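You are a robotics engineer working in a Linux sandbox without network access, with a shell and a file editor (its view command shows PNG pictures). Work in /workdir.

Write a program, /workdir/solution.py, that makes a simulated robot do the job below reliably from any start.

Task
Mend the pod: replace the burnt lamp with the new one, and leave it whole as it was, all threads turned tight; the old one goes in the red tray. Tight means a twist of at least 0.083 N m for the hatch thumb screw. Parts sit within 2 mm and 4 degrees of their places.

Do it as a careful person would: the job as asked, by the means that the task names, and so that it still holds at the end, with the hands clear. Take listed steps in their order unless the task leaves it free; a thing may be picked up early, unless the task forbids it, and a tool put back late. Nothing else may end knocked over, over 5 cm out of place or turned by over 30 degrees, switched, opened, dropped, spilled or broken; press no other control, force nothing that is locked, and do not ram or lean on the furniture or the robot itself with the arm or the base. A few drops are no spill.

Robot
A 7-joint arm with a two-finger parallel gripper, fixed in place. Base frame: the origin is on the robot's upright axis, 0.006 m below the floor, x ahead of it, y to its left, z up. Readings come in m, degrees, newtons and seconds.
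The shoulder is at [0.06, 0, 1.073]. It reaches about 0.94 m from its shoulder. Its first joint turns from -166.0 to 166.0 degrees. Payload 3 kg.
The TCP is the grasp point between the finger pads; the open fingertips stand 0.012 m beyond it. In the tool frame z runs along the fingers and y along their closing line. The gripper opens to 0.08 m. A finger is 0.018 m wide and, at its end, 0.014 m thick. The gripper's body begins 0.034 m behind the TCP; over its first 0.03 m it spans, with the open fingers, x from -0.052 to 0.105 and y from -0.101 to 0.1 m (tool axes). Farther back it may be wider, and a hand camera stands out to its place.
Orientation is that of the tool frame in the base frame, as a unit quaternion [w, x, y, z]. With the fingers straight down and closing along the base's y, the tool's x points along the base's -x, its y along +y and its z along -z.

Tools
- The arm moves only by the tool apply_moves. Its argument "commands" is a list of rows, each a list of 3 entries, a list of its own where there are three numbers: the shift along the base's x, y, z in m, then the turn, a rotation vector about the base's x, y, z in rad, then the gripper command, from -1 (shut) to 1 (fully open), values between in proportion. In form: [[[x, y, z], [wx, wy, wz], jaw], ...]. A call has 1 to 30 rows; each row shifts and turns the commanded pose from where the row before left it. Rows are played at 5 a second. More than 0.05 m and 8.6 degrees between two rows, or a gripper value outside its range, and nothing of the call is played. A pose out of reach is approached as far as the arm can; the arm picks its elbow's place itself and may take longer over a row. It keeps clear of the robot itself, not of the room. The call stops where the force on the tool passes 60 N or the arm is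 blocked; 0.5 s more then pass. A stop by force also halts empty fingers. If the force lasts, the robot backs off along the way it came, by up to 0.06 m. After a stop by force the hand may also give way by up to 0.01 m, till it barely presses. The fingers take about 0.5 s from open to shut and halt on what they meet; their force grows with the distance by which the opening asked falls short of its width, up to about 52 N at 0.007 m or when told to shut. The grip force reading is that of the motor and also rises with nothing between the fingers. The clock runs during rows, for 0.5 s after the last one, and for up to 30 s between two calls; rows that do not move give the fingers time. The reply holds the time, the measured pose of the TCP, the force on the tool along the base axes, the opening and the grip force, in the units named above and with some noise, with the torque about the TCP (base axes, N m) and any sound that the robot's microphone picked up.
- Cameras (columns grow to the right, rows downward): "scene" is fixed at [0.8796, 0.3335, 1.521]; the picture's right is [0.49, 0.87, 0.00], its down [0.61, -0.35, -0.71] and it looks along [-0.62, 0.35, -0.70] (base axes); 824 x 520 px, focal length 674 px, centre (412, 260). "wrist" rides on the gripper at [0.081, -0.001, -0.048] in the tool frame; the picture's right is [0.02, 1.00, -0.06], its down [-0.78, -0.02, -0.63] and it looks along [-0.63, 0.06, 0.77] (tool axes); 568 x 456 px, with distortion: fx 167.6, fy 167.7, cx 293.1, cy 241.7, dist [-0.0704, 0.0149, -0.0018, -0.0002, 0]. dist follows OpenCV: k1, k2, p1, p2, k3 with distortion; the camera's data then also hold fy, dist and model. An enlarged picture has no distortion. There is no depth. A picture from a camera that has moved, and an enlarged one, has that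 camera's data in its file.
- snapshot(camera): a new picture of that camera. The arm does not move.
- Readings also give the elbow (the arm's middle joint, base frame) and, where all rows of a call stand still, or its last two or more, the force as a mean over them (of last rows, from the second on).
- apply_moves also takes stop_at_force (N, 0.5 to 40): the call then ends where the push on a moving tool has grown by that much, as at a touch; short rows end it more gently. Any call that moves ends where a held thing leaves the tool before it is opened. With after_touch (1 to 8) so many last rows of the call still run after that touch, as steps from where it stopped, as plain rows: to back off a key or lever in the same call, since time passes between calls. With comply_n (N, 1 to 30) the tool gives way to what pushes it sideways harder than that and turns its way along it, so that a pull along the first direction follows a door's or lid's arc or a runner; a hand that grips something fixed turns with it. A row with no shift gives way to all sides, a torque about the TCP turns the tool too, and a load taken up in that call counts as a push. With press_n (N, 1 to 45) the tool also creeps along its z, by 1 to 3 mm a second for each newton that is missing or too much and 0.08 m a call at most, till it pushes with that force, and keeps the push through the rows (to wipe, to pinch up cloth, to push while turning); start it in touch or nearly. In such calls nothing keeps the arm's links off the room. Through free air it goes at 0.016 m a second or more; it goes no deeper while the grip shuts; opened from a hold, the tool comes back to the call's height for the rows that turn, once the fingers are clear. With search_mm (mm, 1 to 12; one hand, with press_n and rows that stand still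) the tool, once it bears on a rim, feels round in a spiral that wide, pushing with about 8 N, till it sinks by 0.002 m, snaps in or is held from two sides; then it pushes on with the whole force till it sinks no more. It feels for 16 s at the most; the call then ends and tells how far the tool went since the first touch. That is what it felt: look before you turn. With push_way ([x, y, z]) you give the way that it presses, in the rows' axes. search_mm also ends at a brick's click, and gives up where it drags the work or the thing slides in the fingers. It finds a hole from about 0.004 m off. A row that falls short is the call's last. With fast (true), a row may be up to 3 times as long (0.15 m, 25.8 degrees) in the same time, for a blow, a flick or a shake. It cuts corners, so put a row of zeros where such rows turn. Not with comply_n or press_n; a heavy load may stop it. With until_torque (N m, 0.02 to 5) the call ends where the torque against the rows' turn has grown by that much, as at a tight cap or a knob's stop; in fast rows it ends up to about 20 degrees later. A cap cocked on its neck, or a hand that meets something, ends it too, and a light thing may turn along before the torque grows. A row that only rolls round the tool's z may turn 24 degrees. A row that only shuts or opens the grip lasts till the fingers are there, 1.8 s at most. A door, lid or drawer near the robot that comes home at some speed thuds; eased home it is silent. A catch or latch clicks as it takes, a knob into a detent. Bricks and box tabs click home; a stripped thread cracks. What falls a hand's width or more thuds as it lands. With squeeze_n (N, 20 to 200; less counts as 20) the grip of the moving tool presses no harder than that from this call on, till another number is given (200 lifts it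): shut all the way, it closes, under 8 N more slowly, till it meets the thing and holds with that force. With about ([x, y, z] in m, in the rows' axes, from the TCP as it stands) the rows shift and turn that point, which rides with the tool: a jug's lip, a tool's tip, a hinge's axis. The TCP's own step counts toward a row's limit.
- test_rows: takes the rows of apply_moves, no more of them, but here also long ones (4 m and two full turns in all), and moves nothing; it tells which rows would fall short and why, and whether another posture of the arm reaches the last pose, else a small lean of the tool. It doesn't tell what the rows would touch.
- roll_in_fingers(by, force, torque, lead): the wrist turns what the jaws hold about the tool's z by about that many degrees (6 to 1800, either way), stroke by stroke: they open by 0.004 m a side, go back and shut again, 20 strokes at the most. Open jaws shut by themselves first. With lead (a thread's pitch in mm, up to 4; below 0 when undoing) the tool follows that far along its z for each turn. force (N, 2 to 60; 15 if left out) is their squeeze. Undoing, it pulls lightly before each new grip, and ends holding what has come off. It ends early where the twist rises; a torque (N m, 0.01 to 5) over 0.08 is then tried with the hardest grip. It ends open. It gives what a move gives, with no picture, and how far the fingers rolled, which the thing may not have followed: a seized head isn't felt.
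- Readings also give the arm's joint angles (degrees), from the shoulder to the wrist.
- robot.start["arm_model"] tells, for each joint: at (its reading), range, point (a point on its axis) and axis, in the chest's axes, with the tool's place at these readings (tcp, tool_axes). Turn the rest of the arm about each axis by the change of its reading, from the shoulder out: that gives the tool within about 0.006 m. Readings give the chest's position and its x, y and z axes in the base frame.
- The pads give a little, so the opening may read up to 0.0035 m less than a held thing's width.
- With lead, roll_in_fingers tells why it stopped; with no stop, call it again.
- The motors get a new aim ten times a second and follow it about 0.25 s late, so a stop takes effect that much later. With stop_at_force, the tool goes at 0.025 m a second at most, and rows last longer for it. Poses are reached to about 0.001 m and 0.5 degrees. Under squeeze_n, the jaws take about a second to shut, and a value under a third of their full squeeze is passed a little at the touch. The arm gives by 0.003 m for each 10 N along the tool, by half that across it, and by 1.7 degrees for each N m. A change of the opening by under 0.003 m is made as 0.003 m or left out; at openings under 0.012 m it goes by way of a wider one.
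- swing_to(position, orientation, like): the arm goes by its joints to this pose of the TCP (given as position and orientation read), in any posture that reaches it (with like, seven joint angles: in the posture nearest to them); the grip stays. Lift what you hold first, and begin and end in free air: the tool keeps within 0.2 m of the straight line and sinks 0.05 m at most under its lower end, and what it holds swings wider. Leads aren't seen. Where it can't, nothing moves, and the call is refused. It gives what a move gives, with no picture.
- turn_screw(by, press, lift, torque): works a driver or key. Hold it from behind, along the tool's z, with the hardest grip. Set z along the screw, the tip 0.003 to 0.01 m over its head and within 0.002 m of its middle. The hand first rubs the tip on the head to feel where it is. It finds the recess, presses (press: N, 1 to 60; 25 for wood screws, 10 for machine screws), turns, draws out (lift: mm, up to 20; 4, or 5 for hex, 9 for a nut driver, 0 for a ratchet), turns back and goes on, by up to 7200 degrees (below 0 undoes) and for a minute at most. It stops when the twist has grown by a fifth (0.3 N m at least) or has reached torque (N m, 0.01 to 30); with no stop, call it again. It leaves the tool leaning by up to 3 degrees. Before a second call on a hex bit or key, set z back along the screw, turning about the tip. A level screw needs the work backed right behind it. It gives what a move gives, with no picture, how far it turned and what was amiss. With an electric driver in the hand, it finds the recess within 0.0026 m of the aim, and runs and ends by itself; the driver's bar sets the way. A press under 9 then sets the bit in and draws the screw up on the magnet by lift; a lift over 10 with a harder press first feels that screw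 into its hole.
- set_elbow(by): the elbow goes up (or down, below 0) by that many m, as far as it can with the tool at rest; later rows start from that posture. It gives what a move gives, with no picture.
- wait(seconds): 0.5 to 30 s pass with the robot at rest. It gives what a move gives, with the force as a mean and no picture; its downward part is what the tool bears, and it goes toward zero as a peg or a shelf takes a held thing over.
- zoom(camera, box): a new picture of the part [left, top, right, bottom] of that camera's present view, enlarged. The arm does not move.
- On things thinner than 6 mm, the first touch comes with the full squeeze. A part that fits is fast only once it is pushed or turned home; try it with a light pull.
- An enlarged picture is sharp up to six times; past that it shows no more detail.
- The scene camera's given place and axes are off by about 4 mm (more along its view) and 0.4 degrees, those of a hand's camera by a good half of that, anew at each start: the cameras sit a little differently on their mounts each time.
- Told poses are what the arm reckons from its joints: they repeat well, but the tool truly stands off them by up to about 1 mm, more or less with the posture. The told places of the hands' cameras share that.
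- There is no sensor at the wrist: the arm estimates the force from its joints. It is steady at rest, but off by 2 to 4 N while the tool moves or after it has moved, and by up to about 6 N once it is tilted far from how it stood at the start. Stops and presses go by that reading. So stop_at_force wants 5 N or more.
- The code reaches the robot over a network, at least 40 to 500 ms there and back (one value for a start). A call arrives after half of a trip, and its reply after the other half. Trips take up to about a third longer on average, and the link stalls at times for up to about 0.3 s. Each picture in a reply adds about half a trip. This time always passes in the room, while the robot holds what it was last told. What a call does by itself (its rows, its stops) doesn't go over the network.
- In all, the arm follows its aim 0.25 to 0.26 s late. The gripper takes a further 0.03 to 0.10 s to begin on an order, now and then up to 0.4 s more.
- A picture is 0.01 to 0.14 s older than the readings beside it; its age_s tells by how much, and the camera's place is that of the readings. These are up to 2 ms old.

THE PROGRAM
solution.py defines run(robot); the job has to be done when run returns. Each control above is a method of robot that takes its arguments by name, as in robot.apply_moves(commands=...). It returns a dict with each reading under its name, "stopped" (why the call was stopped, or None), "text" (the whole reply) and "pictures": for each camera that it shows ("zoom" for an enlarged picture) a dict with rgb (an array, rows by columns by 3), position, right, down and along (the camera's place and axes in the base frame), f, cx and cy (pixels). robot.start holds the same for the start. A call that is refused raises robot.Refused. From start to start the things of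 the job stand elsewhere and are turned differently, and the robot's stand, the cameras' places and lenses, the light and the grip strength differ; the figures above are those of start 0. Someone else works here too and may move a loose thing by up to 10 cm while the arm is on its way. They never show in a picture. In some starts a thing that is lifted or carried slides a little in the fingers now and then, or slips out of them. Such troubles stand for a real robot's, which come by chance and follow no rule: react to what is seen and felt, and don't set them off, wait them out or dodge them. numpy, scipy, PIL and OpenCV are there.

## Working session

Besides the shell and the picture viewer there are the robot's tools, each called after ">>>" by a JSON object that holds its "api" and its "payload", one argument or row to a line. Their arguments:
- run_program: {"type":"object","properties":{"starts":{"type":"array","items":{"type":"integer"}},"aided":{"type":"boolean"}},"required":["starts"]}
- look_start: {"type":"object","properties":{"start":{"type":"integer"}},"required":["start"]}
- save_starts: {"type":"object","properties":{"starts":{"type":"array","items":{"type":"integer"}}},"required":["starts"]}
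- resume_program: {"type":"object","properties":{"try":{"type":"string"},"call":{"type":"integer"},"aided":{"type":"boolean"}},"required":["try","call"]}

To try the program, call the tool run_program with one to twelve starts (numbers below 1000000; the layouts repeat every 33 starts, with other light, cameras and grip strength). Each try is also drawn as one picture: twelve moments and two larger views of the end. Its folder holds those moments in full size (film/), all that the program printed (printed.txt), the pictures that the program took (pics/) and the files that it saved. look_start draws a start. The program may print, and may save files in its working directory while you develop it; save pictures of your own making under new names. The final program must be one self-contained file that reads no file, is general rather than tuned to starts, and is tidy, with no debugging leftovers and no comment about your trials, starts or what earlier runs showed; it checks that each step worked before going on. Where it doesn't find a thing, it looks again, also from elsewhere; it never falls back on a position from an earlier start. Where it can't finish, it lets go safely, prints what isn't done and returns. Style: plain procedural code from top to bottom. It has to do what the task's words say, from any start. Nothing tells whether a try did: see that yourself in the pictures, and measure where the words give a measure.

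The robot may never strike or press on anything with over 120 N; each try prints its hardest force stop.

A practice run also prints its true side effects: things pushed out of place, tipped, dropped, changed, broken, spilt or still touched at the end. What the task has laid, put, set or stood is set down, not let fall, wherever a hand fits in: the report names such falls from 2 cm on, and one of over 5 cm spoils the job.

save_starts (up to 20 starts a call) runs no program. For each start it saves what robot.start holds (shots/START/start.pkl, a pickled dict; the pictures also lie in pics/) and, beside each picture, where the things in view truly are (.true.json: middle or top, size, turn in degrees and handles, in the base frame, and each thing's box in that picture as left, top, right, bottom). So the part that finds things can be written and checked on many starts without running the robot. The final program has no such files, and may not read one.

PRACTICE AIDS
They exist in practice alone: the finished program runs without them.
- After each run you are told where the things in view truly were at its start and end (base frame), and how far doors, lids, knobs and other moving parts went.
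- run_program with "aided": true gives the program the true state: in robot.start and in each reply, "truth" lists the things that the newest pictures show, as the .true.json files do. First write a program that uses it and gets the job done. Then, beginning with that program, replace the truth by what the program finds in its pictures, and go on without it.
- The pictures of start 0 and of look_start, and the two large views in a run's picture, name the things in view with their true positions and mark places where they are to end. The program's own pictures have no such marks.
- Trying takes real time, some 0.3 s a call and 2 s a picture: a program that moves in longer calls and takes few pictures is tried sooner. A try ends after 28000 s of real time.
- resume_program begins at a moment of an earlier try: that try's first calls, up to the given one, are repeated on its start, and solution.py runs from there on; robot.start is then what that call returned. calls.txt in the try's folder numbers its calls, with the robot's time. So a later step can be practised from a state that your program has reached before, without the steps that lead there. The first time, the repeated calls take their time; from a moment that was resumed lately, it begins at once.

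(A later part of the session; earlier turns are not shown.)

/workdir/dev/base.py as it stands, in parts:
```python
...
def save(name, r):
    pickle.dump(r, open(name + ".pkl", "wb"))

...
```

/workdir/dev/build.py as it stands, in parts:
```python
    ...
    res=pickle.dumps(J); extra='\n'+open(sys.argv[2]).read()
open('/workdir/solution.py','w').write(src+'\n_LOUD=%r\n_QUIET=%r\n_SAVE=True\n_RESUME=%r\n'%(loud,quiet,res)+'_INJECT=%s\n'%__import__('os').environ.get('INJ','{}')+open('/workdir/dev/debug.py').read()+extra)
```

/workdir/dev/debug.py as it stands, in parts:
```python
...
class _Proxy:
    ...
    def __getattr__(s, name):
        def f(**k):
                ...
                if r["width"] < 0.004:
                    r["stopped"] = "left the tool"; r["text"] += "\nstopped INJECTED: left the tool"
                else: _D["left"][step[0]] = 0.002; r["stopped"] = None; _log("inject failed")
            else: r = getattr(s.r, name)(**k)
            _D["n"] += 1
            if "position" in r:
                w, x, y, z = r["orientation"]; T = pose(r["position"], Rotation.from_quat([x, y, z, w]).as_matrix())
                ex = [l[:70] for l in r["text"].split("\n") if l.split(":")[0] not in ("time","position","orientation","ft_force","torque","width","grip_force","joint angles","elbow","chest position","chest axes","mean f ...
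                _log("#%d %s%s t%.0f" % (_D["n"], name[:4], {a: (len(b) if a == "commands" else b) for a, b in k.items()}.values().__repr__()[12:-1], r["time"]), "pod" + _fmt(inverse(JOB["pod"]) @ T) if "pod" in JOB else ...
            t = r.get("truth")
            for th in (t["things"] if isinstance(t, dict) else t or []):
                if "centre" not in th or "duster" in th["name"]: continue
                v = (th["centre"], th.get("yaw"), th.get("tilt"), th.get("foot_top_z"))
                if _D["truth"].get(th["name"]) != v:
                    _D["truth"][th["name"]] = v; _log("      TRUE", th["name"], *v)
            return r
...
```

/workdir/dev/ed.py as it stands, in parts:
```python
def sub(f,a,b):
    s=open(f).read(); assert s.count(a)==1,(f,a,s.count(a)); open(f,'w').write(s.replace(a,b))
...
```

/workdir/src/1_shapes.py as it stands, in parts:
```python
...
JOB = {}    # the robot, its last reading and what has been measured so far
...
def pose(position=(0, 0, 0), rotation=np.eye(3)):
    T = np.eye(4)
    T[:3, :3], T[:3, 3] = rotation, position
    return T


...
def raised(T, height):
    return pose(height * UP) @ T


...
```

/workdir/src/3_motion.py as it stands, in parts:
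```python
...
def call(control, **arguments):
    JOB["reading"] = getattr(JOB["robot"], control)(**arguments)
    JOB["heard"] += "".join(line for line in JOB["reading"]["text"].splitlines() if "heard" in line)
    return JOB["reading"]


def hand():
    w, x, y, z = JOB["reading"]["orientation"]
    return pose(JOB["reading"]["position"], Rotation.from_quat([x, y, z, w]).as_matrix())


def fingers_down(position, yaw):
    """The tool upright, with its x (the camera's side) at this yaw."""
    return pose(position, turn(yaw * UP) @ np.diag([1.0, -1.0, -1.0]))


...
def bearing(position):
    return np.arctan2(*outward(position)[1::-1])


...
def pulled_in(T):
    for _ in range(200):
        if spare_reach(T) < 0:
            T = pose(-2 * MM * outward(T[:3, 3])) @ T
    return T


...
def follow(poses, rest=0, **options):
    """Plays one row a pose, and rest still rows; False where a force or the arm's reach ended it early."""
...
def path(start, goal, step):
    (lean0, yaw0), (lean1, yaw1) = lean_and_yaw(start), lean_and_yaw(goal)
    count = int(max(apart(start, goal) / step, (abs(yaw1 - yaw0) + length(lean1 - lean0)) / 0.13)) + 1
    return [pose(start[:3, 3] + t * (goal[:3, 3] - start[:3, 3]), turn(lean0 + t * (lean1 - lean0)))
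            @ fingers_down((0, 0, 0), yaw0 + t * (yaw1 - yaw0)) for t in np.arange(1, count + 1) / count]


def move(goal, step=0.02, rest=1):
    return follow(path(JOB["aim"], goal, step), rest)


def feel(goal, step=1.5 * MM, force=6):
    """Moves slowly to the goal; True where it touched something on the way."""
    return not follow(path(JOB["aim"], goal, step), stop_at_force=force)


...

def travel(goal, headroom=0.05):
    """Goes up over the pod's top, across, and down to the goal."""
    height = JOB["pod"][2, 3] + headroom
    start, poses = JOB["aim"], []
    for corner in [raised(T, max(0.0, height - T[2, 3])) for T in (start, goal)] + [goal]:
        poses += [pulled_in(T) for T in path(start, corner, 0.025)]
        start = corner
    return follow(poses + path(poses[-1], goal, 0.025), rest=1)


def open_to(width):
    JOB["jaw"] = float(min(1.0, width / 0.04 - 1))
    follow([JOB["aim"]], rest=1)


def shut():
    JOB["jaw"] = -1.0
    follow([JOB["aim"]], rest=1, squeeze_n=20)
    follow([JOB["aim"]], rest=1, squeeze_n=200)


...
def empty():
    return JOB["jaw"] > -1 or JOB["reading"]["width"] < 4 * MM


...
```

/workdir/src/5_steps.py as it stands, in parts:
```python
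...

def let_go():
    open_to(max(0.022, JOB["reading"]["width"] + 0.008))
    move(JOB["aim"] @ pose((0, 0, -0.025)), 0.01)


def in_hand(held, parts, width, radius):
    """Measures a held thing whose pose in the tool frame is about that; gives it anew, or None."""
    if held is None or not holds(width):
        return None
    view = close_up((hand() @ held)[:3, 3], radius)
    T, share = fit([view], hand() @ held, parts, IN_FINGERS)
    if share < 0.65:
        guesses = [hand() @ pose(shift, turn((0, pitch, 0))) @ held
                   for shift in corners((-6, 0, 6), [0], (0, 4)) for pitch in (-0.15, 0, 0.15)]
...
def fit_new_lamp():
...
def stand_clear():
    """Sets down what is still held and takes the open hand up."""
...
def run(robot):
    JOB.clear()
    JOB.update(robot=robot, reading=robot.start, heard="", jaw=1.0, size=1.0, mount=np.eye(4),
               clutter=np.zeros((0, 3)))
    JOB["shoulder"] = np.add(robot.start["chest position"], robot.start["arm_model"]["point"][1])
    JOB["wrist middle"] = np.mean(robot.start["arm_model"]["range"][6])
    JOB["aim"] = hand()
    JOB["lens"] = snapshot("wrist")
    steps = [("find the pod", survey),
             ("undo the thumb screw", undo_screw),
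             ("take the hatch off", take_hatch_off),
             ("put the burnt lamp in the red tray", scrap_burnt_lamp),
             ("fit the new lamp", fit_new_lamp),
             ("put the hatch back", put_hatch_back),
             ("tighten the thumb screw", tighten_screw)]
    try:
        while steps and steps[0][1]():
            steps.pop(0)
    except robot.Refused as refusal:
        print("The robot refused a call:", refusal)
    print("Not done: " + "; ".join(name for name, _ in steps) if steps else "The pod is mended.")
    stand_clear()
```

>>> {"api": "resume_program", "payload": {
  "try": "032_start319",
  "call": 3,
  "aided": true
}}

```text
start 319: the program ran to its end; ended at 10 s after 3 calls; force stops 0; side effects: none; picture: runs/034_start319/film.png
truly, at the start (base frame, m): pod hatch middle [0.212, 0.732, 0.821], turned -7.0 degrees; new lamp middle [0.417, 0.566, 0.752], turned -146.0 degrees; hatch thumb screw middle [0.249, 0.727, 0.828], turned 73.0 degrees; red tray top [0.001, 0.739, 0.759], turned -29.0 degrees
truly, at the end (base frame, m): pod hatch middle [0.212, 0.732, 0.821], turned -7.0 degrees; new lamp middle [0.417, 0.566, 0.752], turned -146.0 degrees; hatch thumb screw middle [0.249, 0.727, 0.828], turned 73.0 degrees; red tray top [0.001, 0.739, 0.759], turned -29.0 degrees; red tray middle [0.001, 0.739, 0.764], turned -29.0 degrees; engine pod middle [0.208, 0.732, 0.791], turned -7.0 degrees; engine pod board middle [0.211, 0.7, 0.758], turned 0.0 degrees
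nother posture of the arm reaches the last pose)", 'would fall short': "row 1 (row 1: the arm would meet the robot's body; short by 0.283 m and 35.0 degrees; another posture of the arm reaches the last pose)", 'truth': [{'name': 'pod hatch', 'centre': [0.212, 0.732, 0.821], 'size': [0.113, 0.048, 0.037], 'yaw': -7.0, 'tilt': 0, 'foot_top_z': [0.803, 0.84]}, {'name': 'new lamp', 'centre': [0.417, 0.566, 0.752], 'size': [0.034, 0.015, 0.012], 'yaw': -146.0, 'tilt': 0, 'foot_top_z': [0.746, 0.758]}, {'name': 'hatch thumb screw', 'centre': [0.249, 0.727, 0.828], 'size': [0.015, 0.015, 0.023], 'yaw': 73.0, 'tilt': 0, 'foot_top_z': [0.817, 0.84]}, {'name': 'red tray', 'top': [0.001, 0.739, 0.759], 'size': [0.083, 0.071], 'yaw': -29.0}, {'name': 'red tray', 'centre': [0.001, 0.739, 0.764], 'size': [0.089, 0.077, 0.017], 'yaw': -29.0, 'tilt': 0, 'foot_top_z': [0.755, 0.772]}, {'name': 'engine pod', 'centre': [0.208, 0.732, 0.791], 'size': [0.254, 0.08, 0.072], 'yaw': -7.0, 'tilt': 0, 'foot_top_z': [0.755, 0.828]}, {'name': 'engine pod board', 'centre': [0.211, 0.7, 0.758], 'size': [0.597, 0.211, 0.024], 'yaw': 0.0, 'tilt': 0, 'foot_top_z': [0.746, 0.77]}], 'pictures': {}}
{'stopped': None, 'text': "would fall short: row 1, 2 (row 1: the arm would meet the robot's body; short by 0.2 m and 35.0 degrees; another posture of the arm reaches the last pose)", 'would fall short': "row 1, 2 (row 1: the arm would meet the robot's body; short by 0.2 m and 35.0 degrees; another posture of the arm reaches the last pose)", 'truth': [{'name': 'pod hatch', 'centre': [0.212, 0.732, 0.821], 'size': [0.113, 0.048, 0.037], 'yaw': -7.0, 'tilt': 0, 'foot_top_z': [0.803, 0.84]}, {'name': 'new lamp', 'centre': [0.417, 0.566, 0.752], 'size': [0.034, 0.015, 0.012], 'yaw': -146.0, 'tilt': 0, 'foot_top_z':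 [0.746, 0.758]}, {'name': 'hatch thumb screw', 'centre': [0.249, 0.727, 0.828], 'size': [0.015, 0.015, 0.023], 'yaw': 73.0, 'tilt': 0, 'foot_top_z': [0.817, 0.84]}, {'name': 'red tray', 'top': [0.001, 0.739, 0.759], 'size': [0.083, 0.071], 'yaw': -29.0}, {'name': 'red tray', 'centre': [0.001, 0.739, 0.764], 'size': [0.089, 0.077, 0.017], 'yaw': -29.0, 'tilt': 0, 'foot_top_z': [0.755, 0.772]}, {'name': 'engine pod', 'centre': [0.208, 0.732, 0.791], 'size': [0.254, 0.08, 0.072], 'yaw': -7.0, 'tilt': 0, 'foot_top_z': [0.755, 0.828]}, {'name': 'engine pod board', 'centre': [0.211, 0.7, 0.758], 'size': [0.597, 0.211, 0.024], 'yaw': 0.0, 'tilt': 0, 'foot_top_z': [0.746, 0.77]}], 'pictures': {}}
```

```bash
cd /workdir && cut -c1-400 runs/034_start319/printed.txt | head -40; grep -l "out of reach" runs/0[23]*/log.txt | while read f; do echo $f $(grep -c "out of reach" $f); done
```

```text
time: 8.9
position: [-0.0136, 0.5212, 1.0449]
orientation: [-0.001, -0.333, 0.943, -0.002]
ft_force: [1.1, -2.3, -0.4]
torque: [0.41, -0.07, -0.02]
width: 0.0801
grip_force: 0.0
joint angles: [-5.2, -76.5, 72.9, 118.5, 69.6, 98.3, 13.9]
elbow: [-0.233, 0.1062, 1.17]
out of reach, approached as far as the arm can: row 10 (row 10: the arm would meet the robot's body; short by 0.008 m and 1.0 degrees)
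joints allow a turn about the tool's z of: [90.0, 0.0]
chest position: [0.0, 0.0002, 1.0728]
chest axes: [[1.0, -0.0001, 0.0], [0.0001, 1.0, 0.0], [0.0, 0.0, 1.0]]
time: 9.8
position: [-0.014, 0.521, 1.0448]
orientation: [0.0, -0.331, 0.944, -0.002]
ft_force: [1.0, -2.4, -0.4]
torque: [0.43, -0.08, -0.02]
width: 0.0801
grip_force: 0.2
joint angles: [-5.1, -76.6, 72.8, 118.6, 69.7, 98.2, 14.0]
elbow: [-0.2339, 0.1051, 1.17]
out of reach, approached as far as the arm can: row 1 (row 1: the arm would meet the robot's body; short by 0.028 m and 3.0 degrees)
joints allow a turn about the tool's z of: [90.0, 0.0]
chest position: [0.0, 0.0002, 1.0728]
chest axes: [[1.0, 0.0, 0.0], [0.0, 1.0, 0.0], [0.0, 0.0, 1.0]]
{'stopped': None, 'text': "would fall short: row 1 (row 1: the arm would meet the robot's body; short by 0.283 m and 35.0 degrees; another posture of the arm reaches the last pose)", 'would fall short': "row 1 (row 1: the arm would meet the robot's body; short by 0.283 m and 35.0 degrees; another posture of the arm reaches the last pose)", 'truth': [{'name': 'pod hatch', 'centre': [0.212, 0.732, 0
{'stopped': None, 'text': "would fall short: row 1, 2 (row 1: the arm would meet the robot's body; short by 0.2 m and 35.0 degrees; another posture of the arm reaches the last pose)", 'would fall short': "row 1, 2 (row 1: the arm would meet the robot's body; short by 0.2 m and 35.0 degrees; another posture of the arm reaches the last pose)", 'truth': [{'name': 'pod hatch', 'centre': [0.212, 0.732,
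runs/023_start11/log.txt 26
runs/023_start12/log.txt 1
runs/026_start38/log.txt 1
runs/027_start47/log.txt 1
runs/029_start47/log.txt 1
runs/030_start64/log.txt 2
runs/032_start319/log.txt 30
```

```bash
cd /workdir && cat dev/vw.py; ls runs/032_start315/pics | grep png | tail -12; python dev/vw.py 032_start315:153,171,179,181
```

```text
exec(open('/workdir/dev/off.py').read())
ims=[]
for a in sys.argv[1:]:
    r,ks=a.split(':')
    W=pickle.load(open(rundir(r)+'/fits.pkl','rb'))[1]
    for k in ks.split(','):
        lo,hi=map(int,(k.split('-')*2)[:2])
        for n in sorted(W):
            if lo<=n<=hi:
                im=getview(r,n)['rgb']; ims.append(label(cv2.resize(im,(400,int(400*im.shape[0]/im.shape[1])),interpolation=cv2.INTER_AREA),'%s #%d'%(r,n)))
tile(ims,min(4,len(ims)))
173_wrist.png
175_zoom.png
178_zoom.png
180_wrist.png
182_zoom.png
202_wrist.png
204_wrist.png
206_wrist.png
208_wrist.png
210_zoom.png
213_zoom.png
215_wrist.png
```

View /workdir/pics/c.png

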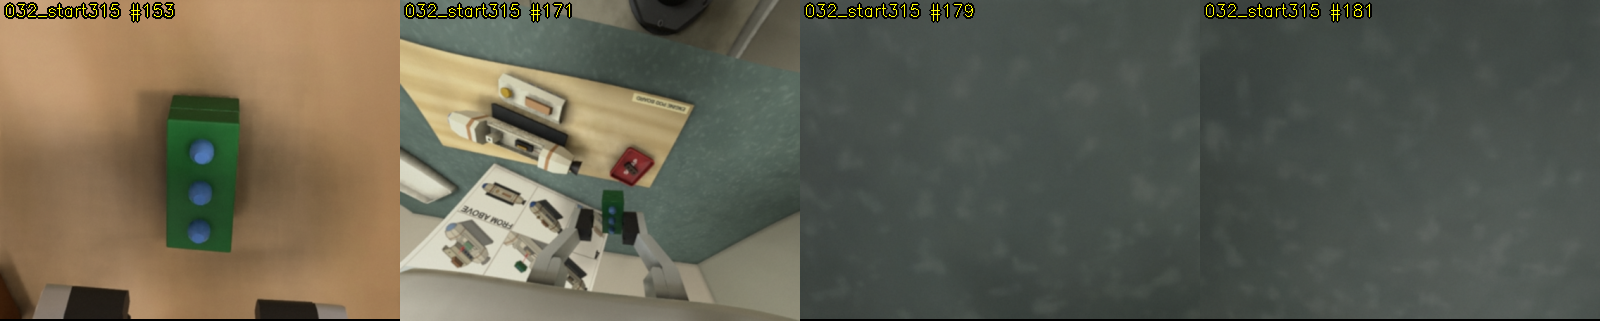

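```bash
cd /workdir && sed -n 160,171p runs/032_start315/calls.txt; cat > solution.py <<'E'
def run(robot):
    from PIL import Image
    def go(tag,rows,**k):
        r=robot.apply_moves(commands=rows,**k)
        t=[(x['centre'],x['yaw'],x['tilt']) for x in r.get('truth',[]) if x['name']=='new lamp']
        print(tag,r['position'],r['width'],r['ft_force'],t)
    j=0.0226/0.04-1
    Z=[0,0,0]
    go('up',[[[0,0,0.005],Z,j]]*3)
    p=robot.zoom(camera='wrist',box=[230,190,370,330])['pictures']['zoom']
    Image.fromarray(p['rgb']).save('a.png')
    go('down',[[[0,0,-0.001],Z,j]]*20,stop_at_force=6)
    go('up',[[[0,0,0.005],Z,j]]*3)
    p=robot.zoom(camera='wrist',box=[230,190,370,330])['pictures']['zoom']
    Image.fromarray(p['rgb']).save('b.png')
E
```

```text
160 445.0 s apply_moves
161 446.7 s apply_moves
162 448.0 s apply_moves
163 450.2 s apply_moves
164 456.4 s apply_moves
165 457.9 s apply_moves
166 461.8 s apply_moves
167 463.1 s apply_moves
168 464.6 s apply_moves
169 466.4 s apply_moves
170 470.3 s apply_moves
171 470.8 s snapshot
```

>>> {"api": "resume_program", "payload": {
  "try": "032_start315",
  "call": 168,
  "aided": true
}}

```text
start 315: the program ran to its end; ended at 474 s after 5 calls; force stops 0; side effects: ep lamp is still touched; picture: runs/035_start315/film.png
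truly, at the start (base frame, m): pod hatch middle [0.297, 0.732, 0.808], turned -8.0 degrees; new lamp middle [0.508, 0.676, 0.746], turned 169.0 degrees; hatch thumb screw middle [0.335, 0.727, 0.816], turned -126.0 degrees; red tray top [0.045, 0.741, 0.744], turned -103.0 degrees; engine pod middle [0.293, 0.733, 0.777], turned -8.0 degrees
truly, at the end (base frame, m): pod hatch middle [0.28, 0.65, 0.759], turned -8.0 degrees; new lamp middle [0.11, 0.651, 0.761], turned 82.0 degrees; hatch thumb screw middle [0.318, 0.644, 0.765], turned -16.0 degrees; burnt lamp middle [0.045, 0.742, 0.75], turned -30.0 degrees; red tray top [0.045, 0.742, 0.744], turned -103.0 degrees; red tray middle [0.045, 0.742, 0.748], turned -103.0 degrees; engine pod board middle [0.274, 0.708, 0.742], turned 4.0 degrees; engine pod middle [0.293, 0.732, 0.777], turned -9.0 degrees; engine pod leaflet middle [0.246, 1.01, 0.863], turned -15.0 degrees
up [0.1131, 0.6531, 0.7756] 0.0226 [-1.2, 1.1, 0.5] [([0.11, 0.652, 0.762], 82.0, 1)]
down [0.1135, 0.6539, 0.7596] 0.0226 [0.9, -0.1, 1.2] [([0.11, 0.652, 0.746], 82.0, 2)]
up [0.1133, 0.6525, 0.7746] 0.0226 [-0.1, 0.1, -1.7] [([0.11, 0.651, 0.761], 82.0, 1)]
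```

View /workdir/runs/035_start315/a.png

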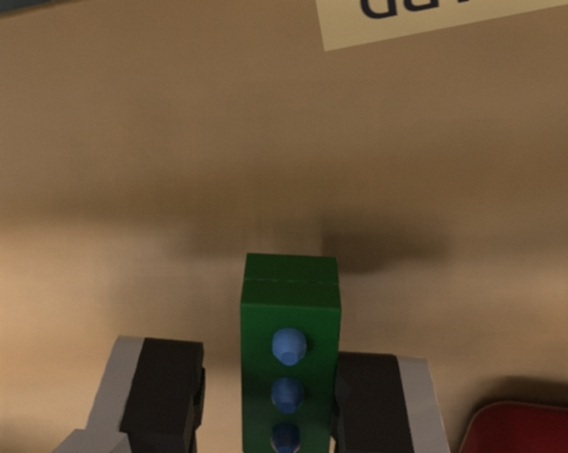

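```bash
cd /workdir && cat > solution.py <<'E'
def run(robot):
    from PIL import Image
    def go(tag,rows,**k):
        r=robot.apply_moves(commands=rows,**k)
        t=[(x['centre'],x['yaw'],x['tilt']) for x in r.get('truth',[]) if x['name']=='new lamp']
        print(tag,r['position'],r['width'],r['ft_force'],t)
    j=0.0226/0.04-1
    Z=[0,0,0]
    go('shut',[[Z,Z,-1]]*2,squeeze_n=20)
    go('open',[[Z,Z,j]]*2)
    go('up',[[[0,0,0.005],Z,j]]*1)
    go('down',[[[0,0,-0.005],Z,j]]*1)
    j=0.04/0.04-1
    go('wide',[[Z,Z,j]]*2)
    go('up',[[[0,0,0.005],Z,j]]*1)
    go('down',[[[0,0,-0.001],Z,j]]*10,stop_at_force=15)
    go('up',[[[0,0,0.005],Z,j]]*3)
E
```

```text
(no output)
```

>>> {"api": "resume_program", "payload": {
  "try": "032_start315",
  "call": 168,
  "aided": true
}}

```text
start 315: the program ran to its end; ended at 478 s after 8 calls; force stops 0; side effects: the hand isn't clear of ep lamp; picture: runs/036_start315/film.png
truly, at the start (base frame, m): pod hatch middle [0.297, 0.732, 0.808], turned -8.0 degrees; new lamp middle [0.508, 0.676, 0.746], turned 169.0 degrees; hatch thumb screw middle [0.335, 0.727, 0.816], turned -126.0 degrees; red tray top [0.045, 0.741, 0.744], turned -103.0 degrees; engine pod middle [0.293, 0.733, 0.777], turned -8.0 degrees
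truly, at the end (base frame, m): pod hatch middle [0.28, 0.65, 0.759], turned -8.0 degrees; new lamp middle [0.11, 0.651, 0.746], turned 80.0 degrees; hatch thumb screw middle [0.318, 0.644, 0.765], turned -16.0 degrees; burnt lamp middle [0.045, 0.742, 0.75], turned -30.0 degrees; red tray top [0.045, 0.742, 0.744], turned -103.0 degrees; red tray middle [0.045, 0.742, 0.748], turned -103.0 degrees; engine pod board middle [0.274, 0.708, 0.742], turned 4.0 degrees; engine pod middle [0.293, 0.732, 0.777], turned -9.0 degrees; engine pod leaflet middle [0.246, 1.01, 0.863], turned -15.0 degrees
shut [0.1129, 0.6531, 0.7599] 0.0151 [-0.7, 0.7, 1.7] [([0.113, 0.651, 0.746], 82.0, 0)]
open [0.1129, 0.6531, 0.7599] 0.022 [-0.6, 0.8, 1.7] [([0.11, 0.651, 0.746], 80.0, 0)]
up [0.1129, 0.6529, 0.7651] 0.022 [-0.5, -0.1, -1.4] [([0.11, 0.651, 0.746], 80.0, 0)]
down [0.1128, 0.6533, 0.7604] 0.022 [0.1, 1.9, -0.8] [([0.11, 0.651, 0.746], 80.0, 0)]
wide [0.1127, 0.6531, 0.7602] 0.04 [0.2, 1.8, -0.9] [([0.11, 0.651, 0.746], 80.0, 0)]
up [0.1128, 0.6527, 0.7648] 0.04 [-1.6, 1.4, -0.2] [([0.11, 0.651, 0.746], 80.0, 0)]
down [0.1133, 0.6531, 0.7554] 0.04 [0.7, 1.3, 1.6] [([0.11, 0.651, 0.746], 80.0, 0)]
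up [0.113, 0.6527, 0.77] 0.04 [-0.8, 1.1, 1.7] [([0.11, 0.651, 0.746], 80.0, 0)]
```

```bash
cd /workdir && cp -r src src_v4 && cat dev/ed.py && python - <<'E'
exec(open('/workdir/dev/ed.py').read())
sub(M,'''def travel(goal, headroom=0.05):
    """Goes up over the pod's top, across, and down to the goal."""
    height = JOB["pod"][2, 3] + headroom
    start, poses = JOB["aim"], []
    for corner in [raised(T, max(0.0, height - T[2, 3])) for T in (start, goal)] + [goal]:
        poses += [pulled_in(T) for T in path(start, corner, 0.025)]
        start = corner
    return follow(poses + path(poses[-1], goal, 0.025), rest=1)


def open_to(width):
    JOB["jaw"] = float(min(1.0, width / 0.04 - 1))
    follow([JOB["aim"]], rest=1)


def shut():
    JOB["jaw"] = -1.0
    follow([JOB["aim"]], rest=1, squeeze_n=20)
    follow([JOB["aim"]], rest=1, squeeze_n=200)
''','''def square_arm():
    """High over the table, brings a sideways elbow back over the line from the shoulder to the hand."""
    if abs(JOB["reading"]["joint angles"][2]) > 20:
        move(pulled_in(raised(JOB["aim"], JOB["shoulder"][2] - JOB["aim"][2, 3])))
        place, angles = hand()[:3, 3], JOB["reading"]["joint angles"]
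        x, y, z, w = Rotation.from_matrix(fingers_down(place, bearing(place) - np.radians(160))[:3, :3]).as_quat()
        call("swing_to", position=place.tolist(), orientation=[w, x, y, z],
             like=[np.degrees(bearing(place)), angles[1], 0, angles[3], 0, angles[5], JOB["wrist middle"]])
        JOB["aim"] = hand()


def travel(goal, headroom=0.05):
    """Goes up over the pod's top, across, and down to the goal; once more where the robot was in its own way."""
    for _ in range(2):
        start, poses = JOB["aim"], []
        for corner in [raised(T, max(0.0, JOB["pod"][2, 3] + headroom - T[2, 3])) for T in (start, goal)] + [goal]:
            poses += [pulled_in(T) for T in path(start, corner, 0.025)]
            start = corner
        arrived = follow(poses + path(poses[-1], goal, 0.025), rest=1)
        if "another posture" not in JOB["reading"]["text"] and "robot's body" not in JOB["reading"]["text"]:
            break
        square_arm()
    return arrived


def open_to(width):
    JOB["jaw"] = float(min(1.0, width / 0.04 - 1))
    follow([JOB["aim"]], rest=1, squeeze_n=200)


def pinch(force):
    JOB["jaw"] = -1.0
    follow([JOB["aim"]], rest=1, squeeze_n=force)


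def shut():
    pinch(20)
    pinch(200)
''')
sub(S,'''def let_go():
    open_to(max(0.022, JOB["reading"]["width"] + 0.008))
    move(JOB["aim"] @ pose((0, 0, -0.025)), 0.01)
''','''def let_go():
    """Opens the fingers and backs off; a thing that clings to a pad and comes along is put back and let go anew."""
    place, opening = JOB["aim"], max(0.022, JOB["reading"]["width"] + 0.008)
    for _ in range(5):
        open_to(opening)
        if not move(JOB["aim"] @ pose((0, 0, -0.025)), 0.01):
            break
        pinch(20)
        if empty():
            break
        feel(place)
    open_to(opening)
''')
sub(S,'''    try:
        while steps''','''    try:
        square_arm()
        while steps''')
E
python - <<'E'
s=open('/workdir/dev/debug.py').read()
s=s.replace('''"w%.1f" % (r["width"] * 1000), ex or "")''','''"w%.1f" % (r["width"] * 1000), "q3=%.0f q7=%.0f" % (r["joint angles"][2], r["joint angles"][6]), ex or "")''')
open('/workdir/dev/debug.py','w').write(s)
E
cat > dev/x2.py <<'E'
def _after():
    JOB["reading"]=JOB["robot"].start; JOB["aim"]=hand(); JOB["jaw"]=-1.0
    let_go()
    print(fit_new_lamp())
    stand_clear()
E
python dev/build.py runs/032_start315/job_143_fit_new_lamp.pkl dev/x2.py; grep -h "out of reach" runs/0[23]*/log.txt | sed 's/.*out of reach/out/' | sed 's/[0-9]\+/N/g' | sort | uniq -c
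```

```text
def sub(f,a,b):
    s=open(f).read(); assert s.count(a)==1,(f,a,s.count(a)); open(f,'w').write(s.replace(a,b))
def block(f,a,b,new):
    s=open(f).read(); i=s.index(a); j=s.index(b,i) if b else len(s); open(f,'w').write(s[:i]+new+s[j:])
V='src/2_vision.py'; M='src/3_motion.py'; F='src/4_find.py'; S='src/5_steps.py'; H='src/1_shapes.py'
     23 out, approached as far as the arm can: row N (row N: joint N ']
      3 out, approached as far as the arm can: row N (row N: joint N,']
      4 out, approached as far as the arm can: row N (row N: the ar']
     32 out, approached as far as the arm can: row N (row N: the arm ']
```

>>> {"api": "resume_program", "payload": {
  "try": "032_start315",
  "call": 167,
  "aided": true
}}

```text
start 315: the program ran to its end; ended at 597 s after 64 calls; force stops 1, the hardest at 67 N; side effects: none; picture: runs/037_start315/film.png
truly, at the start (base frame, m): pod hatch middle [0.297, 0.732, 0.808], turned -8.0 degrees; new lamp middle [0.508, 0.676, 0.746], turned 169.0 degrees; hatch thumb screw middle [0.335, 0.727, 0.816], turned -126.0 degrees; red tray top [0.045, 0.741, 0.744], turned -103.0 degrees; engine pod middle [0.293, 0.733, 0.777], turned -8.0 degrees
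truly, at the end (base frame, m): pod hatch middle [0.281, 0.652, 0.759], turned -8.0 degrees; new lamp middle [0.283, 0.736, 0.798], turned -8.0 degrees; hatch thumb screw middle [0.319, 0.647, 0.765], turned -16.0 degrees; burnt lamp middle [0.045, 0.745, 0.75], turned -30.0 degrees; red tray top [0.045, 0.744, 0.744], turned -103.0 degrees; engine pod middle [0.293, 0.734, 0.777], turned -9.0 degrees; engine pod board middle [0.275, 0.71, 0.742], turned 4.0 degrees; engine pod leaflet middle [0.246, 1.01, 0.863], turned -15.0 degrees; red tray middle [0.045, 0.744, 0.748], turned -103.0 degrees
True
calls 64 sim 597 cpu 11
```

```bash
cd /workdir && dev/lg 037_start315 '.' | cut -c1-170 | head -150
```

```text
 #1 appl[2 200] t465 pod[-169.9 -106.6 -55.9|-90.0 -8.0 -0.0] F [-0.7 0.7 1.6] T [0.01 -0.1 0.12] w22.6 q3=14 q7=12 
 TRUE pod hatch [0.28 0.65 0.759] -8.0 0 [0.74 0.778]
 TRUE new lamp [0.109 0.652 0.746] 82.0 1 [0.74 0.753]
 TRUE hatch thumb screw [0.318 0.644 0.765] -16.0 0 [0.753 0.777]
 TRUE red tray [0.045 0.742 0.748] -103.0 0 [0.74 0.757]
 TRUE engine pod board [0.274 0.708 0.742] 4.0 0 [0.73 0.754]
 TRUE engine pod [0.293 0.732 0.777] -9.0 0 [0.74 0.815]
 TRUE engine pod leaflet [0.246 1.01 0.863] -15.0 0 [0.73 0.995]
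 #2 appl[4] t466 pod[-169.6 -103.5 -31.1|-90.0 -8.0 -0.0] F [-0.7 0.9 0.5] T [-0.1 -0.19 -0.03] w22.6 q3=15 q7=12 
 TRUE new lamp [0.11 0.655 0.771] 82.0 1 [0.765 0.778]
 #3 appl[2 20] t468 pod[-169.6 -103.4 -31.1|-90.0 -8.0 -0.0] F [-0.6 0.9 0.5] T [-0.11 -0.18 -0.04] w15.1 q3=15 q7=12 
 TRUE new lamp [0.114 0.654 0.771] 82.0 0 [0.765 0.778]
 #4 appl[17 6] t473 pod[-168.9 -106.2 -55.9|-90.0 -8.0 -0.0] F [1.2 0.6 1.2] T [0.01 0.01 0.1] w15.1 q3=14 q7=12 
 TRUE new lamp [0.114 0.651 0.746] 81.0 0 [0.74 0.753]
 #5 appl[2 200] t474 pod[-168.9 -106.2 -56.0|-90.0 -8.0 -0.0] F [0.6 0.5 0.1] T [-0.02 -0.02 0.0] w23.2 q3=14 q7=12 
 TRUE new lamp [0.114 0.651 0.746] 81.0 0 [0.74 0.752]
 #6 appl[4] t476 pod[-168.3 -103.4 -31.3|-90.0 -8.0 -0.0] F [0.6 0.2 -2.5] T [-0.12 0.07 -0.04] w23.2 q3=15 q7=12 
 #7 appl[2 20] t478 pod[-168.4 -103.4 -31.4|-90.0 -8.0 -0.0] F [0.6 0.3 -2.5] T [-0.13 0.06 -0.05] w0.3 q3=15 q7=12 
 #8 appl[2 200] t479 pod[-168.4 -103.4 -31.4|-90.0 -8.0 -0.0] F [0.6 0.2 -2.5] T [-0.14 0.05 -0.05] w23.2 q3=15 q7=12 
 > fit_new_lamp #8
 > find_lamp #8
 #9 appl[25] t485 pod[208.9 -31.8 130.2|-94.4 -0.2 0.1] F [1.3 0.8 0.6] T [-0.08 0.02 -0.02] w23.2 q3=11 q7=-17 
 #11 appl[6] t488 pod[209.1 -62.5 129.8|-95.4 -0.1 0.2] F [-0.1 1.3 -0.2] T [-0.1 -0.19 0.03] w23.2 q3=12 q7=-16 
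 #13 appl[13] t492 pod[4.5 -81.0 130.4|-80.2 -0.2 -0.1] F [0.0 -0.1 0.6] T [0.04 -0.16 -0.02] w23.2 q3=17 q7=-14 
 TRUE burnt lamp [0.045 0.742 0.75] -30.0 0 [0.744 0.757]
 #15 appl[13] t496 pod[-193.8 -90.6 50.0|-35.4 -0.2 0.1] F [0.3 0.8 0.7] T [-0.02 -0.2 0.11] w23.2 q3=26 q7=-35 
 #17 appl[19] t502 pod[-177.6 -137.3 49.9|74.3 -0.3 0.1] F [-1.5 1.1 0.3] T [-0.11 -0.18 0.05] w23.2 q3=46 q7=-136 
 fit1 fit_lamp 0.84 [113.2 651.5 739.8|81.2] d [0.1 0.0 -5.6|-0.1] 
 fit2 fit_lamp 0.69 [114.5 655.1 755.2|87.0 27.1 10.4] d [-0.3 -0.6 0.3|3.9 2.0 4.1] 
 fit3 fit_lamp 0.57 [113.8 655.2 755.3|85.2 27.4 6.5] d [1.0 2.2 2.4|-12.8 6.8 24.5] 
 fit4 fit_lamp 0.30 [118.9 652.3 748.6|89.1 32.1 -87.3] d [1.1 5.2 4.8|-3.5 -4.6 25.7] 
 fit5 fit_lamp 0.74 [113.5 651.8 751.8|81.6 1.8 14.1] d [1.3 -1.8 4.5|-7.7 12.0 -31.4] 
 fit6 fit_lamp 0.81 [113.4 652.1 752.0|81.7 3.7 7.8] d [0.2 -0.6 7.8|4.7 12.9 15.3] 
 fit7 fit_lamp 0.39 [106.9 652.9 743.8|80.6 -4.7 79.9] d [-1.3 -5.1 -1.6|7.6 2.3 0.4] 
 fit8 fit_lamp 0.34 [117.6 651.4 745.0|80.2 -3.9 -62.1] d [2.1 2.8 -3.3|-6.3 -8.9 -10.2] 
 fit9 fit_lamp 0.32 [106.8 651.8 749.7|73.0 -31.9 -82.1] d [-1.6 -6.0 2.3|12.1 -0.6 -47.4] 
 fit10 fit_lamp 0.44 [119.7 651.7 747.8|83.8 13.4 79.2] d [7.8 1.6 -0.1|-22.0 -11.0 -7.0] 
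 fit11 fit_lamp 0.29 [106.9 650.5 752.3|75.5 -27.0 -66.6] d [-1.4 -0.8 -1.1|0.9 5.2 6.6] 
 fit12 fit_lamp 0.66 [110.7 652.3 740.6|80.9 -1.9 12.9] d [-1.5 -1.2 -3.7|-12.1 12.3 -17.5] 
 fit13 fit_lamp 0.83 [113.4 651.8 751.9|81.6 1.9 8.3] d [2.2 1.0 3.8|1.4 13.7 -29.4] 
 fit14 fit_lamp 0.84 [113.2 651.6 739.8|81.1 -0.6 0.1] d [2.5 3.3 -4.9|-15.6 -5.1 27.7] 
 fit15 fit_lamp 0.69 [111.8 652.1 740.5|81.2 -1.5 7.7] d [-2.4 2.2 -6.0|-6.8 -4.1 8.8] 
 fit16 fit_lamp 0.59 [113.0 647.9 755.5|79.9 -25.8 2.0] d [-0.7 2.7 2.9|2.0 -11.2 24.4] 
 fit17 fit_lamp 0.30 [107.8 653.6 754.6|89.0 31.1 -64.0] d [-4.3 -1.1 1.4|12.1 5.8 -16.3] 
 fit18 fit_lamp 0.46 [106.5 652.9 751.0|80.3 -3.9 -62.2] d [2.6 -4.4 2.6|-0.4 5.5 1.9] 
 fit19 fit_lamp 0.67 [110.7 652.3 740.7|80.9 -1.5 12.8] d [-2.7 -1.1 -3.6|-10.9 1.2 -1.5] 
 fit20 fit_lamp 0.68 [113.5 651.8 752.1|81.5 1.5 8.6] d [3.9 0.1 4.9|-14.9 16.1 -3.9] 
 fit21 fit_lamp 0.75 [113.4 652.4 751.9|82.1 5.6 7.9] d [-0.2 0.9 7.8|-21.0 18.7 -20.2] 
 fit22 fit_lamp 0.80 [111.8 652.1 740.3|80.9 -1.6 7.7] d [-3.6 -3.3 -6.2|-2.8 21.0 -15.2] 
 fit23 fit_lamp 0.30 [118.9 651.5 748.2|82.1 17.1 -71.1] d [-2.0 1.1 1.4|8.8 2.6 5.3] 
 fit24 fit_lamp 0.26 [118.5 650.5 747.9|82.7 25.0 -68.8] d [-1.2 -2.6 0.1|-3.5 -2.7 -37.4] 
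 fit25 fit_lamp 0.38 [112.7 647.6 751.3|86.8 33.2 8.3] d [-6.1 -2.9 2.9|9.3 8.1 -30.1] 
 fit26 fit_lamp 0.46 [106.4 652.7 750.6|79.8 -5.8 -61.9] d [1.7 -1.7 1.4|2.3 -9.0 1.1] 
 fit27 fit_lamp 0.31 [106.7 651.9 749.8|72.6 -32.0 -83.5] d [3.6 2.7 -0.1|2.9 -16.3 36.0] 
 fit28 fit_lamp 0.75 [113.4 650.6 753.0|79.7 -8.8 13.4] d [-4.3 -1.2 6.0|0.8 -2.0 -8.1] 
 fit29 fit_lamp 0.34 [117.5 651.1 744.8|80.6 -2.9 -62.0] d [-3.4 4.7 -1.9|14.0 14.9 8.3] 
 fit30 fit_lamp 0.54 [113.4 648.0 755.6|77.4 -24.7 10.2] d [-4.7 1.6 0.1|-3.2 8.0 12.0] 
 fit31 fit_lamp 0.61 [114.3 655.1 755.2|87.2 27.3 13.1] d [-1.4 2.3 4.2|3.3 11.2 26.5] 
 fit32 fit_lamp 0.25 [106.3 652.8 749.0|88.4 30.7 -87.9] d [-3.0 1.8 -1.5|-3.8 17.2 25.2] 
 fit33 fit_lamp 0.67 [110.8 652.4 740.7|80.8 -2.2 12.9] d [-4.0 -4.1 -3.5|-13.9 22.0 -18.2] 
 fit34 fit_lamp 0.36 [113.6 655.4 749.6|76.4 -29.6 9.4] d [0.0 -0.9 0.6|-16.2 9.2 -22.2] 
 fit35 fit_lamp 0.53 [119.2 651.0 746.0|82.5 6.9 79.4] d [-1.1 7.6 2.3|-11.3 -4.1 11.7] 
 fit36 fit_lamp 0.73 [113.5 651.6 751.9|81.3 -0.4 14.0] d [-0.5 1.2 7.5|4.9 2.8 -11.9] 
 fit37 fit_lamp 0.24 [107.2 651.7 748.6|79.4 -31.4 84.1] d [0.5 -1.1 -0.4|-6.2 1.6 2.3] 
 fit38 fit_lamp 0.26 [107.3 654.1 749.4|83.4 32.6 -73.8] d [0.6 -4.7 0.4|4.3 10.4 7.3] 
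 fit39 fit_lamp 0.79 [111.7 652.0 740.3|81.0 -1.3 7.9] d [3.2 -7.0 -5.1|5.7 4.8 -40.1] 
 fit40 fit_lamp 0.70 [111.8 652.1 740.4|81.2 -1.5 7.5] d [-0.6 5.3 -4.8|-7.1 -0.5 21.7] 
 fit41 fit_lamp 0.45 [106.5 652.9 750.8|80.3 -4.0 -62.1] d [4.9 -1.8 0.8|7.3 -10.3 5.9] 
 fit42 fit_lamp 0.69 [111.8 652.0 740.4|81.2 -1.0 7.5] d [8.4 0.6 -3.3|-6.5 -29.1 16.0] 
 fit43 fit_lamp 0.44 [106.4 652.6 750.8|79.5 -6.6 -62.0] d [-1.3 -1.7 1.3|-4.7 -0.2 -2.6] 
 fit44 fit_lamp 0.33 [111.9 649.5 744.1|85.4 27.6 6.6] d [-0.7 3.9 -2.5|8.3 -11.9 29.2] 
 fit45 fit_lamp 0.31 [118.1 651.9 746.4|83.3 9.4 -62.7] d [3.1 2.7 -1.4|-12.5 -15.2 1.8] 
 fit46 fit_lamp 0.81 [113.4 650.4 753.1|80.0 -9.8 8.4] d [0.3 -0.9 5.4|-8.6 -5.5 -30.9] 
 fit47 fit_lamp 0.25 [106.3 652.8 749.0|89.1 31.7 -87.2] d [0.2 0.2 0.3|-3.4 -3.0 18.6] 
 fit48 fit_lamp 0.81 [113.4 651.5 752.0|81.4 -0.0 8.1] d [-2.6 -0.7 7.8|5.7 -0.6 17.4] 
 fit49 fit_lamp 0.39 [107.0 653.0 744.0|79.8 -8.6 79.5] d [-4.8 -5.4 -2.6|-12.1 -4.2 6.6] 
 fit50 fit_lamp 0.73 [113.5 651.4 752.1|81.0 -2.2 13.8] d [-0.6 -1.7 6.0|-1.2 -0.5 -12.7] 
 fit51 fit_lamp 0.81 [113.3 651.8 752.0|81.6 1.8 0.8] d [0.3 1.2 4.6|12.8 10.8 26.0] 
 fit52 fit_lamp 0.40 [106.9 652.7 743.9|80.9 -2.7 79.8] d [-1.4 -4.5 -1.4|6.9 -9.8 2.9] 
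 fit53 fit_lamp 0.22 [118.5 649.8 747.9|74.4 -27.2 -64.0] d [-3.5 -0.4 -1.8|0.1 4.7 -12.9] 
 fit54 fit_lamp 0.82 [113.4 651.9 752.0|81.6 2.7 8.2] d [-1.4 0.4 6.7|-16.8 8.6 -39.1] 
 fit55 fit_lamp 0.84 [113.2 651.6 739.8|81.1 -0.4 0.2] d [9.4 0.4 -1.8|6.6 -37.6 3.7] 
 fit56 fit_lamp 0.37 [107.0 652.9 743.7|80.1 -6.4 79.4] d [-2.9 -2.3 -2.7|-4.3 5.2 16.3] 
 fit57 fit_lamp 0.61 [113.0 648.0 755.6|78.1 -25.5 7.1] d [-3.8 -2.8 -0.3|12.2 -3.3 -5.3] 
 fit58 fit_lamp 0.36 [113.6 655.4 749.6|76.4 -29.7 9.3] d [0.5 -0.8 4.6|-13.9 10.5 -17.0] 
 fit59 fit_lamp 0.60 [113.1 648.0 755.6|78.0 -25.2 8.1] d [-3.4 -1.6 1.2|3.3 3.8 -20.0] 
 fit60 fit_lamp 0.39 [119.5 651.1 748.9|82.5 23.9 81.5] d [1.4 8.2 1.9|14.7 -6.4 26.5] 
 fit61 fit_lamp 0.37 [107.4 651.9 757.9|80.5 -5.3 -73.8] d [3.1 -2.8 -1.6|-9.6 -4.4 -37.7] 
 fit62 fit_lamp 0.31 [118.3 648.8 747.7|70.5 -31.3 -81.3] d [-4.8 0.2 -0.4|7.8 -1.1 3.1] 
 fit63 fit_lamp 0.80 [113.4 651.2 752.3|81.1 -2.8 8.1] d [-1.0 -0.1 7.9|-0.7 -2.6 -30.5] 
 fit64 fit_lamp 0.23 [107.2 651.7 748.7|79.4 -31.7 84.2] d [-1.3 -2.8 0.8|-6.2 2.6 2.6] 
 fit65 fit_lamp 0.29 [119.0 652.3 748.5|89.3 32.9 -86.9] d [2.7 1.4 1.6|-11.8 -10.7 17.4] 
 fit66 fit_lamp 0.69 [111.8 652.0 740.4|81.2 -0.9 7.5] d [3.2 2.4 -4.1|-11.5 -28.9 22.4] 
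 fit67 fit_lamp 0.40 [106.6 653.5 751.0|81.5 1.4 -61.9] d [-1.4 -6.0 5.3|8.9 27.8 -28.5] 
 fit68 fit_lamp 0.83 [113.3 651.8 739.9|80.8 -1.5 0.1] d [-6.4 7.6 0.2|7.8 26.9 38.9] 
 fit69 fit_lamp 0.54 [113.2 647.9 755.5|78.6 -25.5 6.2] d [1.6 -1.2 1.9|10.0 3.5 7.1] 
 fit70 fit_lamp 0.28 [109.3 651.4 758.9|91.8 40.8 -76.7] d [-2.3 5.9 3.9|4.1 5.6 19.1] 
 fit71 fit_lamp 0.43 [106.5 653.1 750.9|80.7 -2.4 -62.0] d [-3.1 -5.7 4.8|7.4 12.7 -20.9] 
 fit72 fit_lamp 0.54 [119.2 650.6 746.4|81.1 -0.8 79.3] d [0.6 7.9 5.0|-6.5 4.7 17.8] 
 fit73 fit_lamp 0.79 [111.7 652.0 740.3|81.0 -1.3 7.8] d [-2.3 -6.3 -0.9|-6.7 2.6 -37.3] 
 fit74 fit_lamp 0.67 [110.8 652.3 740.7|80.9 -1.4 12.7] d [-2.0 0.6 -5.6|4.2 2.5 5.6] 
 fit75 fit_lamp 0.30 [119.0 652.4 748.5|89.6 33.6 -86.5] d [5.2 2.5 0.1|-10.0 0.2 19.1] 
 fit76 fit_lamp 0.69 [111.8 652.2 740.5|81.1 -2.2 7.5] d [-3.9 1.5 -4.0|11.0 18.5 18.1] 
 fit77 fit_lamp 0.33 [117.5 651.4 745.0|80.3 -3.8 -62.0] d [-0.3 1.7 -2.9|-9.6 -5.5 -14.4] 
 fit78 fit_lamp 0.39 [106.8 654.1 751.6|83.2 9.9 -61.6] d [-3.4 -5.1 1.9|10.2 27.2 -16.4] 
 fit79 fit_lamp 0.80 [111.7 652.1 740.3|80.9 -1.8 7.8] d [-3.6 -6.9 -4.0|-10.6 25.8 -33.0] 
 fit80 fit_lamp 0.73 [113.5 651.6 751.8|81.2 -0.2 14.0] d [0.2 0.7 4.4|-8.4 1.1 -13.1] 
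 fit81 fit_lamp 0.29 [119.0 649.2 751.9|79.4 -13.9 -72.9] d [2.2 -4.5 0.8|5.6 2.1 -36.2] 
 fit82 fit_lamp 0.84 [113.2 651.7 739.8|81.0 -0.9 0.3] d [0.0 0.0 0.0|-0.1 -0.3 0.2] 
 < measure_lamp ([113.2 651.5 739.8|81.2] 0.8392)
 < find_lamp [113.2 651.5 739.8|81.2]
 < lamp_grip ([113.2 651.5 759.0|81.2] 0.0151 0.0236)
 > pick_lamp #18
 #19 appl[9] t510 pod[-168.2 -108.7 -21.9|90.1 -0.1 0.1] F [-1.3 1.0 0.4] T [-0.04 -0.3 0.04] w23.2 q3=42 q7=-149 
 fit83 fit_lamp 1.00 [113.5 651.1 739.8|81.2] d [-0.4 -0.4 0.0|0.0] 
 > grip #20
 #21 appl[2 200] t512 pod[-168.3 -108.7 -21.8|90.1 -0.1 0.1] F [-1.4 1.0 0.4] T [-0.05 -0.3 0.07] w23.2 q3=42 q7=-149 
 #22 appl[4] t514 pod[-168.6 -108.9 -41.3|90.1 -0.1 0.1] F [-0.7 0.5 0.4] T [-0.17 -0.29 0.09] w23.2 q3=40 q7=-149 
 #23 appl[3] t515 pod[-168.6 -108.9 -41.3|90.1 -0.1 0.1] F [-0.7 0.5 0.4] T [-0.17 -0.29 0.08] w23.2 q3=40 q7=-149 
 #24 appl[3] t517 pod[-168.6 -109.0 -42.3|90.5 -0.1 0.1] F [-0.3 0.7 -0.8] T [-0.08 -0.31 0.14] w23.2 q3=40 q7=-149 
 #25 appl[3] t518 pod[-168.6 -109.0 -42.3|90.5 -0.1 0.1] F [-0.3 0.8 -0.7] T [-0.07 -0.31 0.14] w23.2 q3=40 q7=-149 
 #26 appl[3] t520 pod[-168.9 -108.2 -41.6|90.2 0.2 -0.1] F [-0.4 1.2 -2.1] T [-0.18 -0.18 0.11] w23.2 q3=40 q7=-149 
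 #27 appl[11 6] t523 pod[-168.8 -107.9 -57.1|90.2 0.1 -0.1] F [-0.7 -0.2 0.7] T [-0.06 -0.2 0.16] w23.2 q3=39 q7=-149 
 #28 appl[2 20] t525 pod[-168.9 -107.9 -57.2|90.2 0.1 -0.1] F [-0.7 -0.1 0.8] T [-0.05 -0.2 0.17] w15.1 q3=39 q7=-149 
 #29 appl[2 200] t526 pod[-168.9 -107.9 -57.2|90.2 0.1 -0.1] F [-0.8 -0.3 0.8] T [-0.05 -0.2 0.18] w14.8 q3=39 q7=-149 
 TRUE new lamp [0.114 0.651 0.746] 81.0 0 [0.74 0.753]
 < grip True
 #30 appl[6] t528 pod[-169.0 -108.0 -32.1|90.2 0.2 -0.0] F [-0.8 0.8 -2.5] T [-0.11 -0.2 0.03] w14.8 q3=41 q7=-149 
 TRUE new lamp [0.114 0.651 0.771] 81.0 0 [0.765 0.778]
 < pick_lamp [-0.5 -0.1 18.7|0.0 0.1 0.0]
 > plug_lamp_in #30
 #31 appl[20] t534 pod[-34.8 0.3 60.0|0.0 -0.2 -0.2] F [-0.1 0.4 -1.5] T [-0.02 -0.13 0.12] w14.5 q3=28 q7=-85 
 TRUE new lamp [0.263 0.737 0.863] -9.0 0 [0.856 0.869]
 > see_pod #31
 #32 appl[5] t536 pod[-34.8 0.3 60.0|0.0 -0.2 -0.2] F [-0.1 0.3 -1.4] T [-0.02 -0.13 0.11] w14.5 q3=28 q7=-85 
 fit84 best_fit 0.60 [297.3 732.0 815.7|-8.9] d [-0.1 0.1 -0.0|0.0] 
 fit85 best_fit 0.60 [297.3 732.0 815.7|-8.9] d [-0.1 0.1 -0.0|0.0] 
 < see_pod True
 > in_hand #33
 fit86 in_hand 0.88 [262.5 737.6 857.1|-9.0 -0.3 -0.2] d [-0.1 -0.0 0.1|-0.0] 
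 < in_hand [-0.5 0.0 18.6|0.0]
 #35 appl[5] t539 pod[-14.8 -0.7 10.9|0.0 0.1 -0.0] F [0.4 -0.1 0.4] T [0.08 -0.05 0.13] w14.5 q3=27 q7=-87 
 TRUE new lamp [0.283 0.734 0.814] -9.0 0 [0.808 0.821]
 #36 appl[3] t540 pod[-14.9 -0.6 11.1|0.0 0.1 -0.0] F [0.3 -0.1 0.5] T [0.07 -0.06 0.12] w14.5 q3=27 q7=-87 
 #37 appl[3] t542 pod[-15.0 0.5 10.2|0.0 0.1 -0.0] F [-0.3 1.0 2.1] T [-0.07 -0.14 0.16] w14.5 q3=27 q7=-87 
 TRUE new lamp [0.283 0.735 0.813] -9.0 0 [0.807 0.82]
 #38 appl[3] t544 pod[-15.0 0.5 10.1|0.0 0.1 -0.0] F [-0.2 1.0 2.1] T [-0.07 -0.13 0.16] w14.5 q3=27 q7=-87 
 #39 appl[3] t545 pod[-14.4 -0.3 11.3|0.0 0.1 -0.0] F [-0.5 1.3 0.4] T [-0.12 -0.14 0.14] w14.5 q3=27 q7=-87 
 TRUE new lamp [0.283 0.734 0.814] -9.0 0 [0.808 0.821]
 > in_hand #39
```

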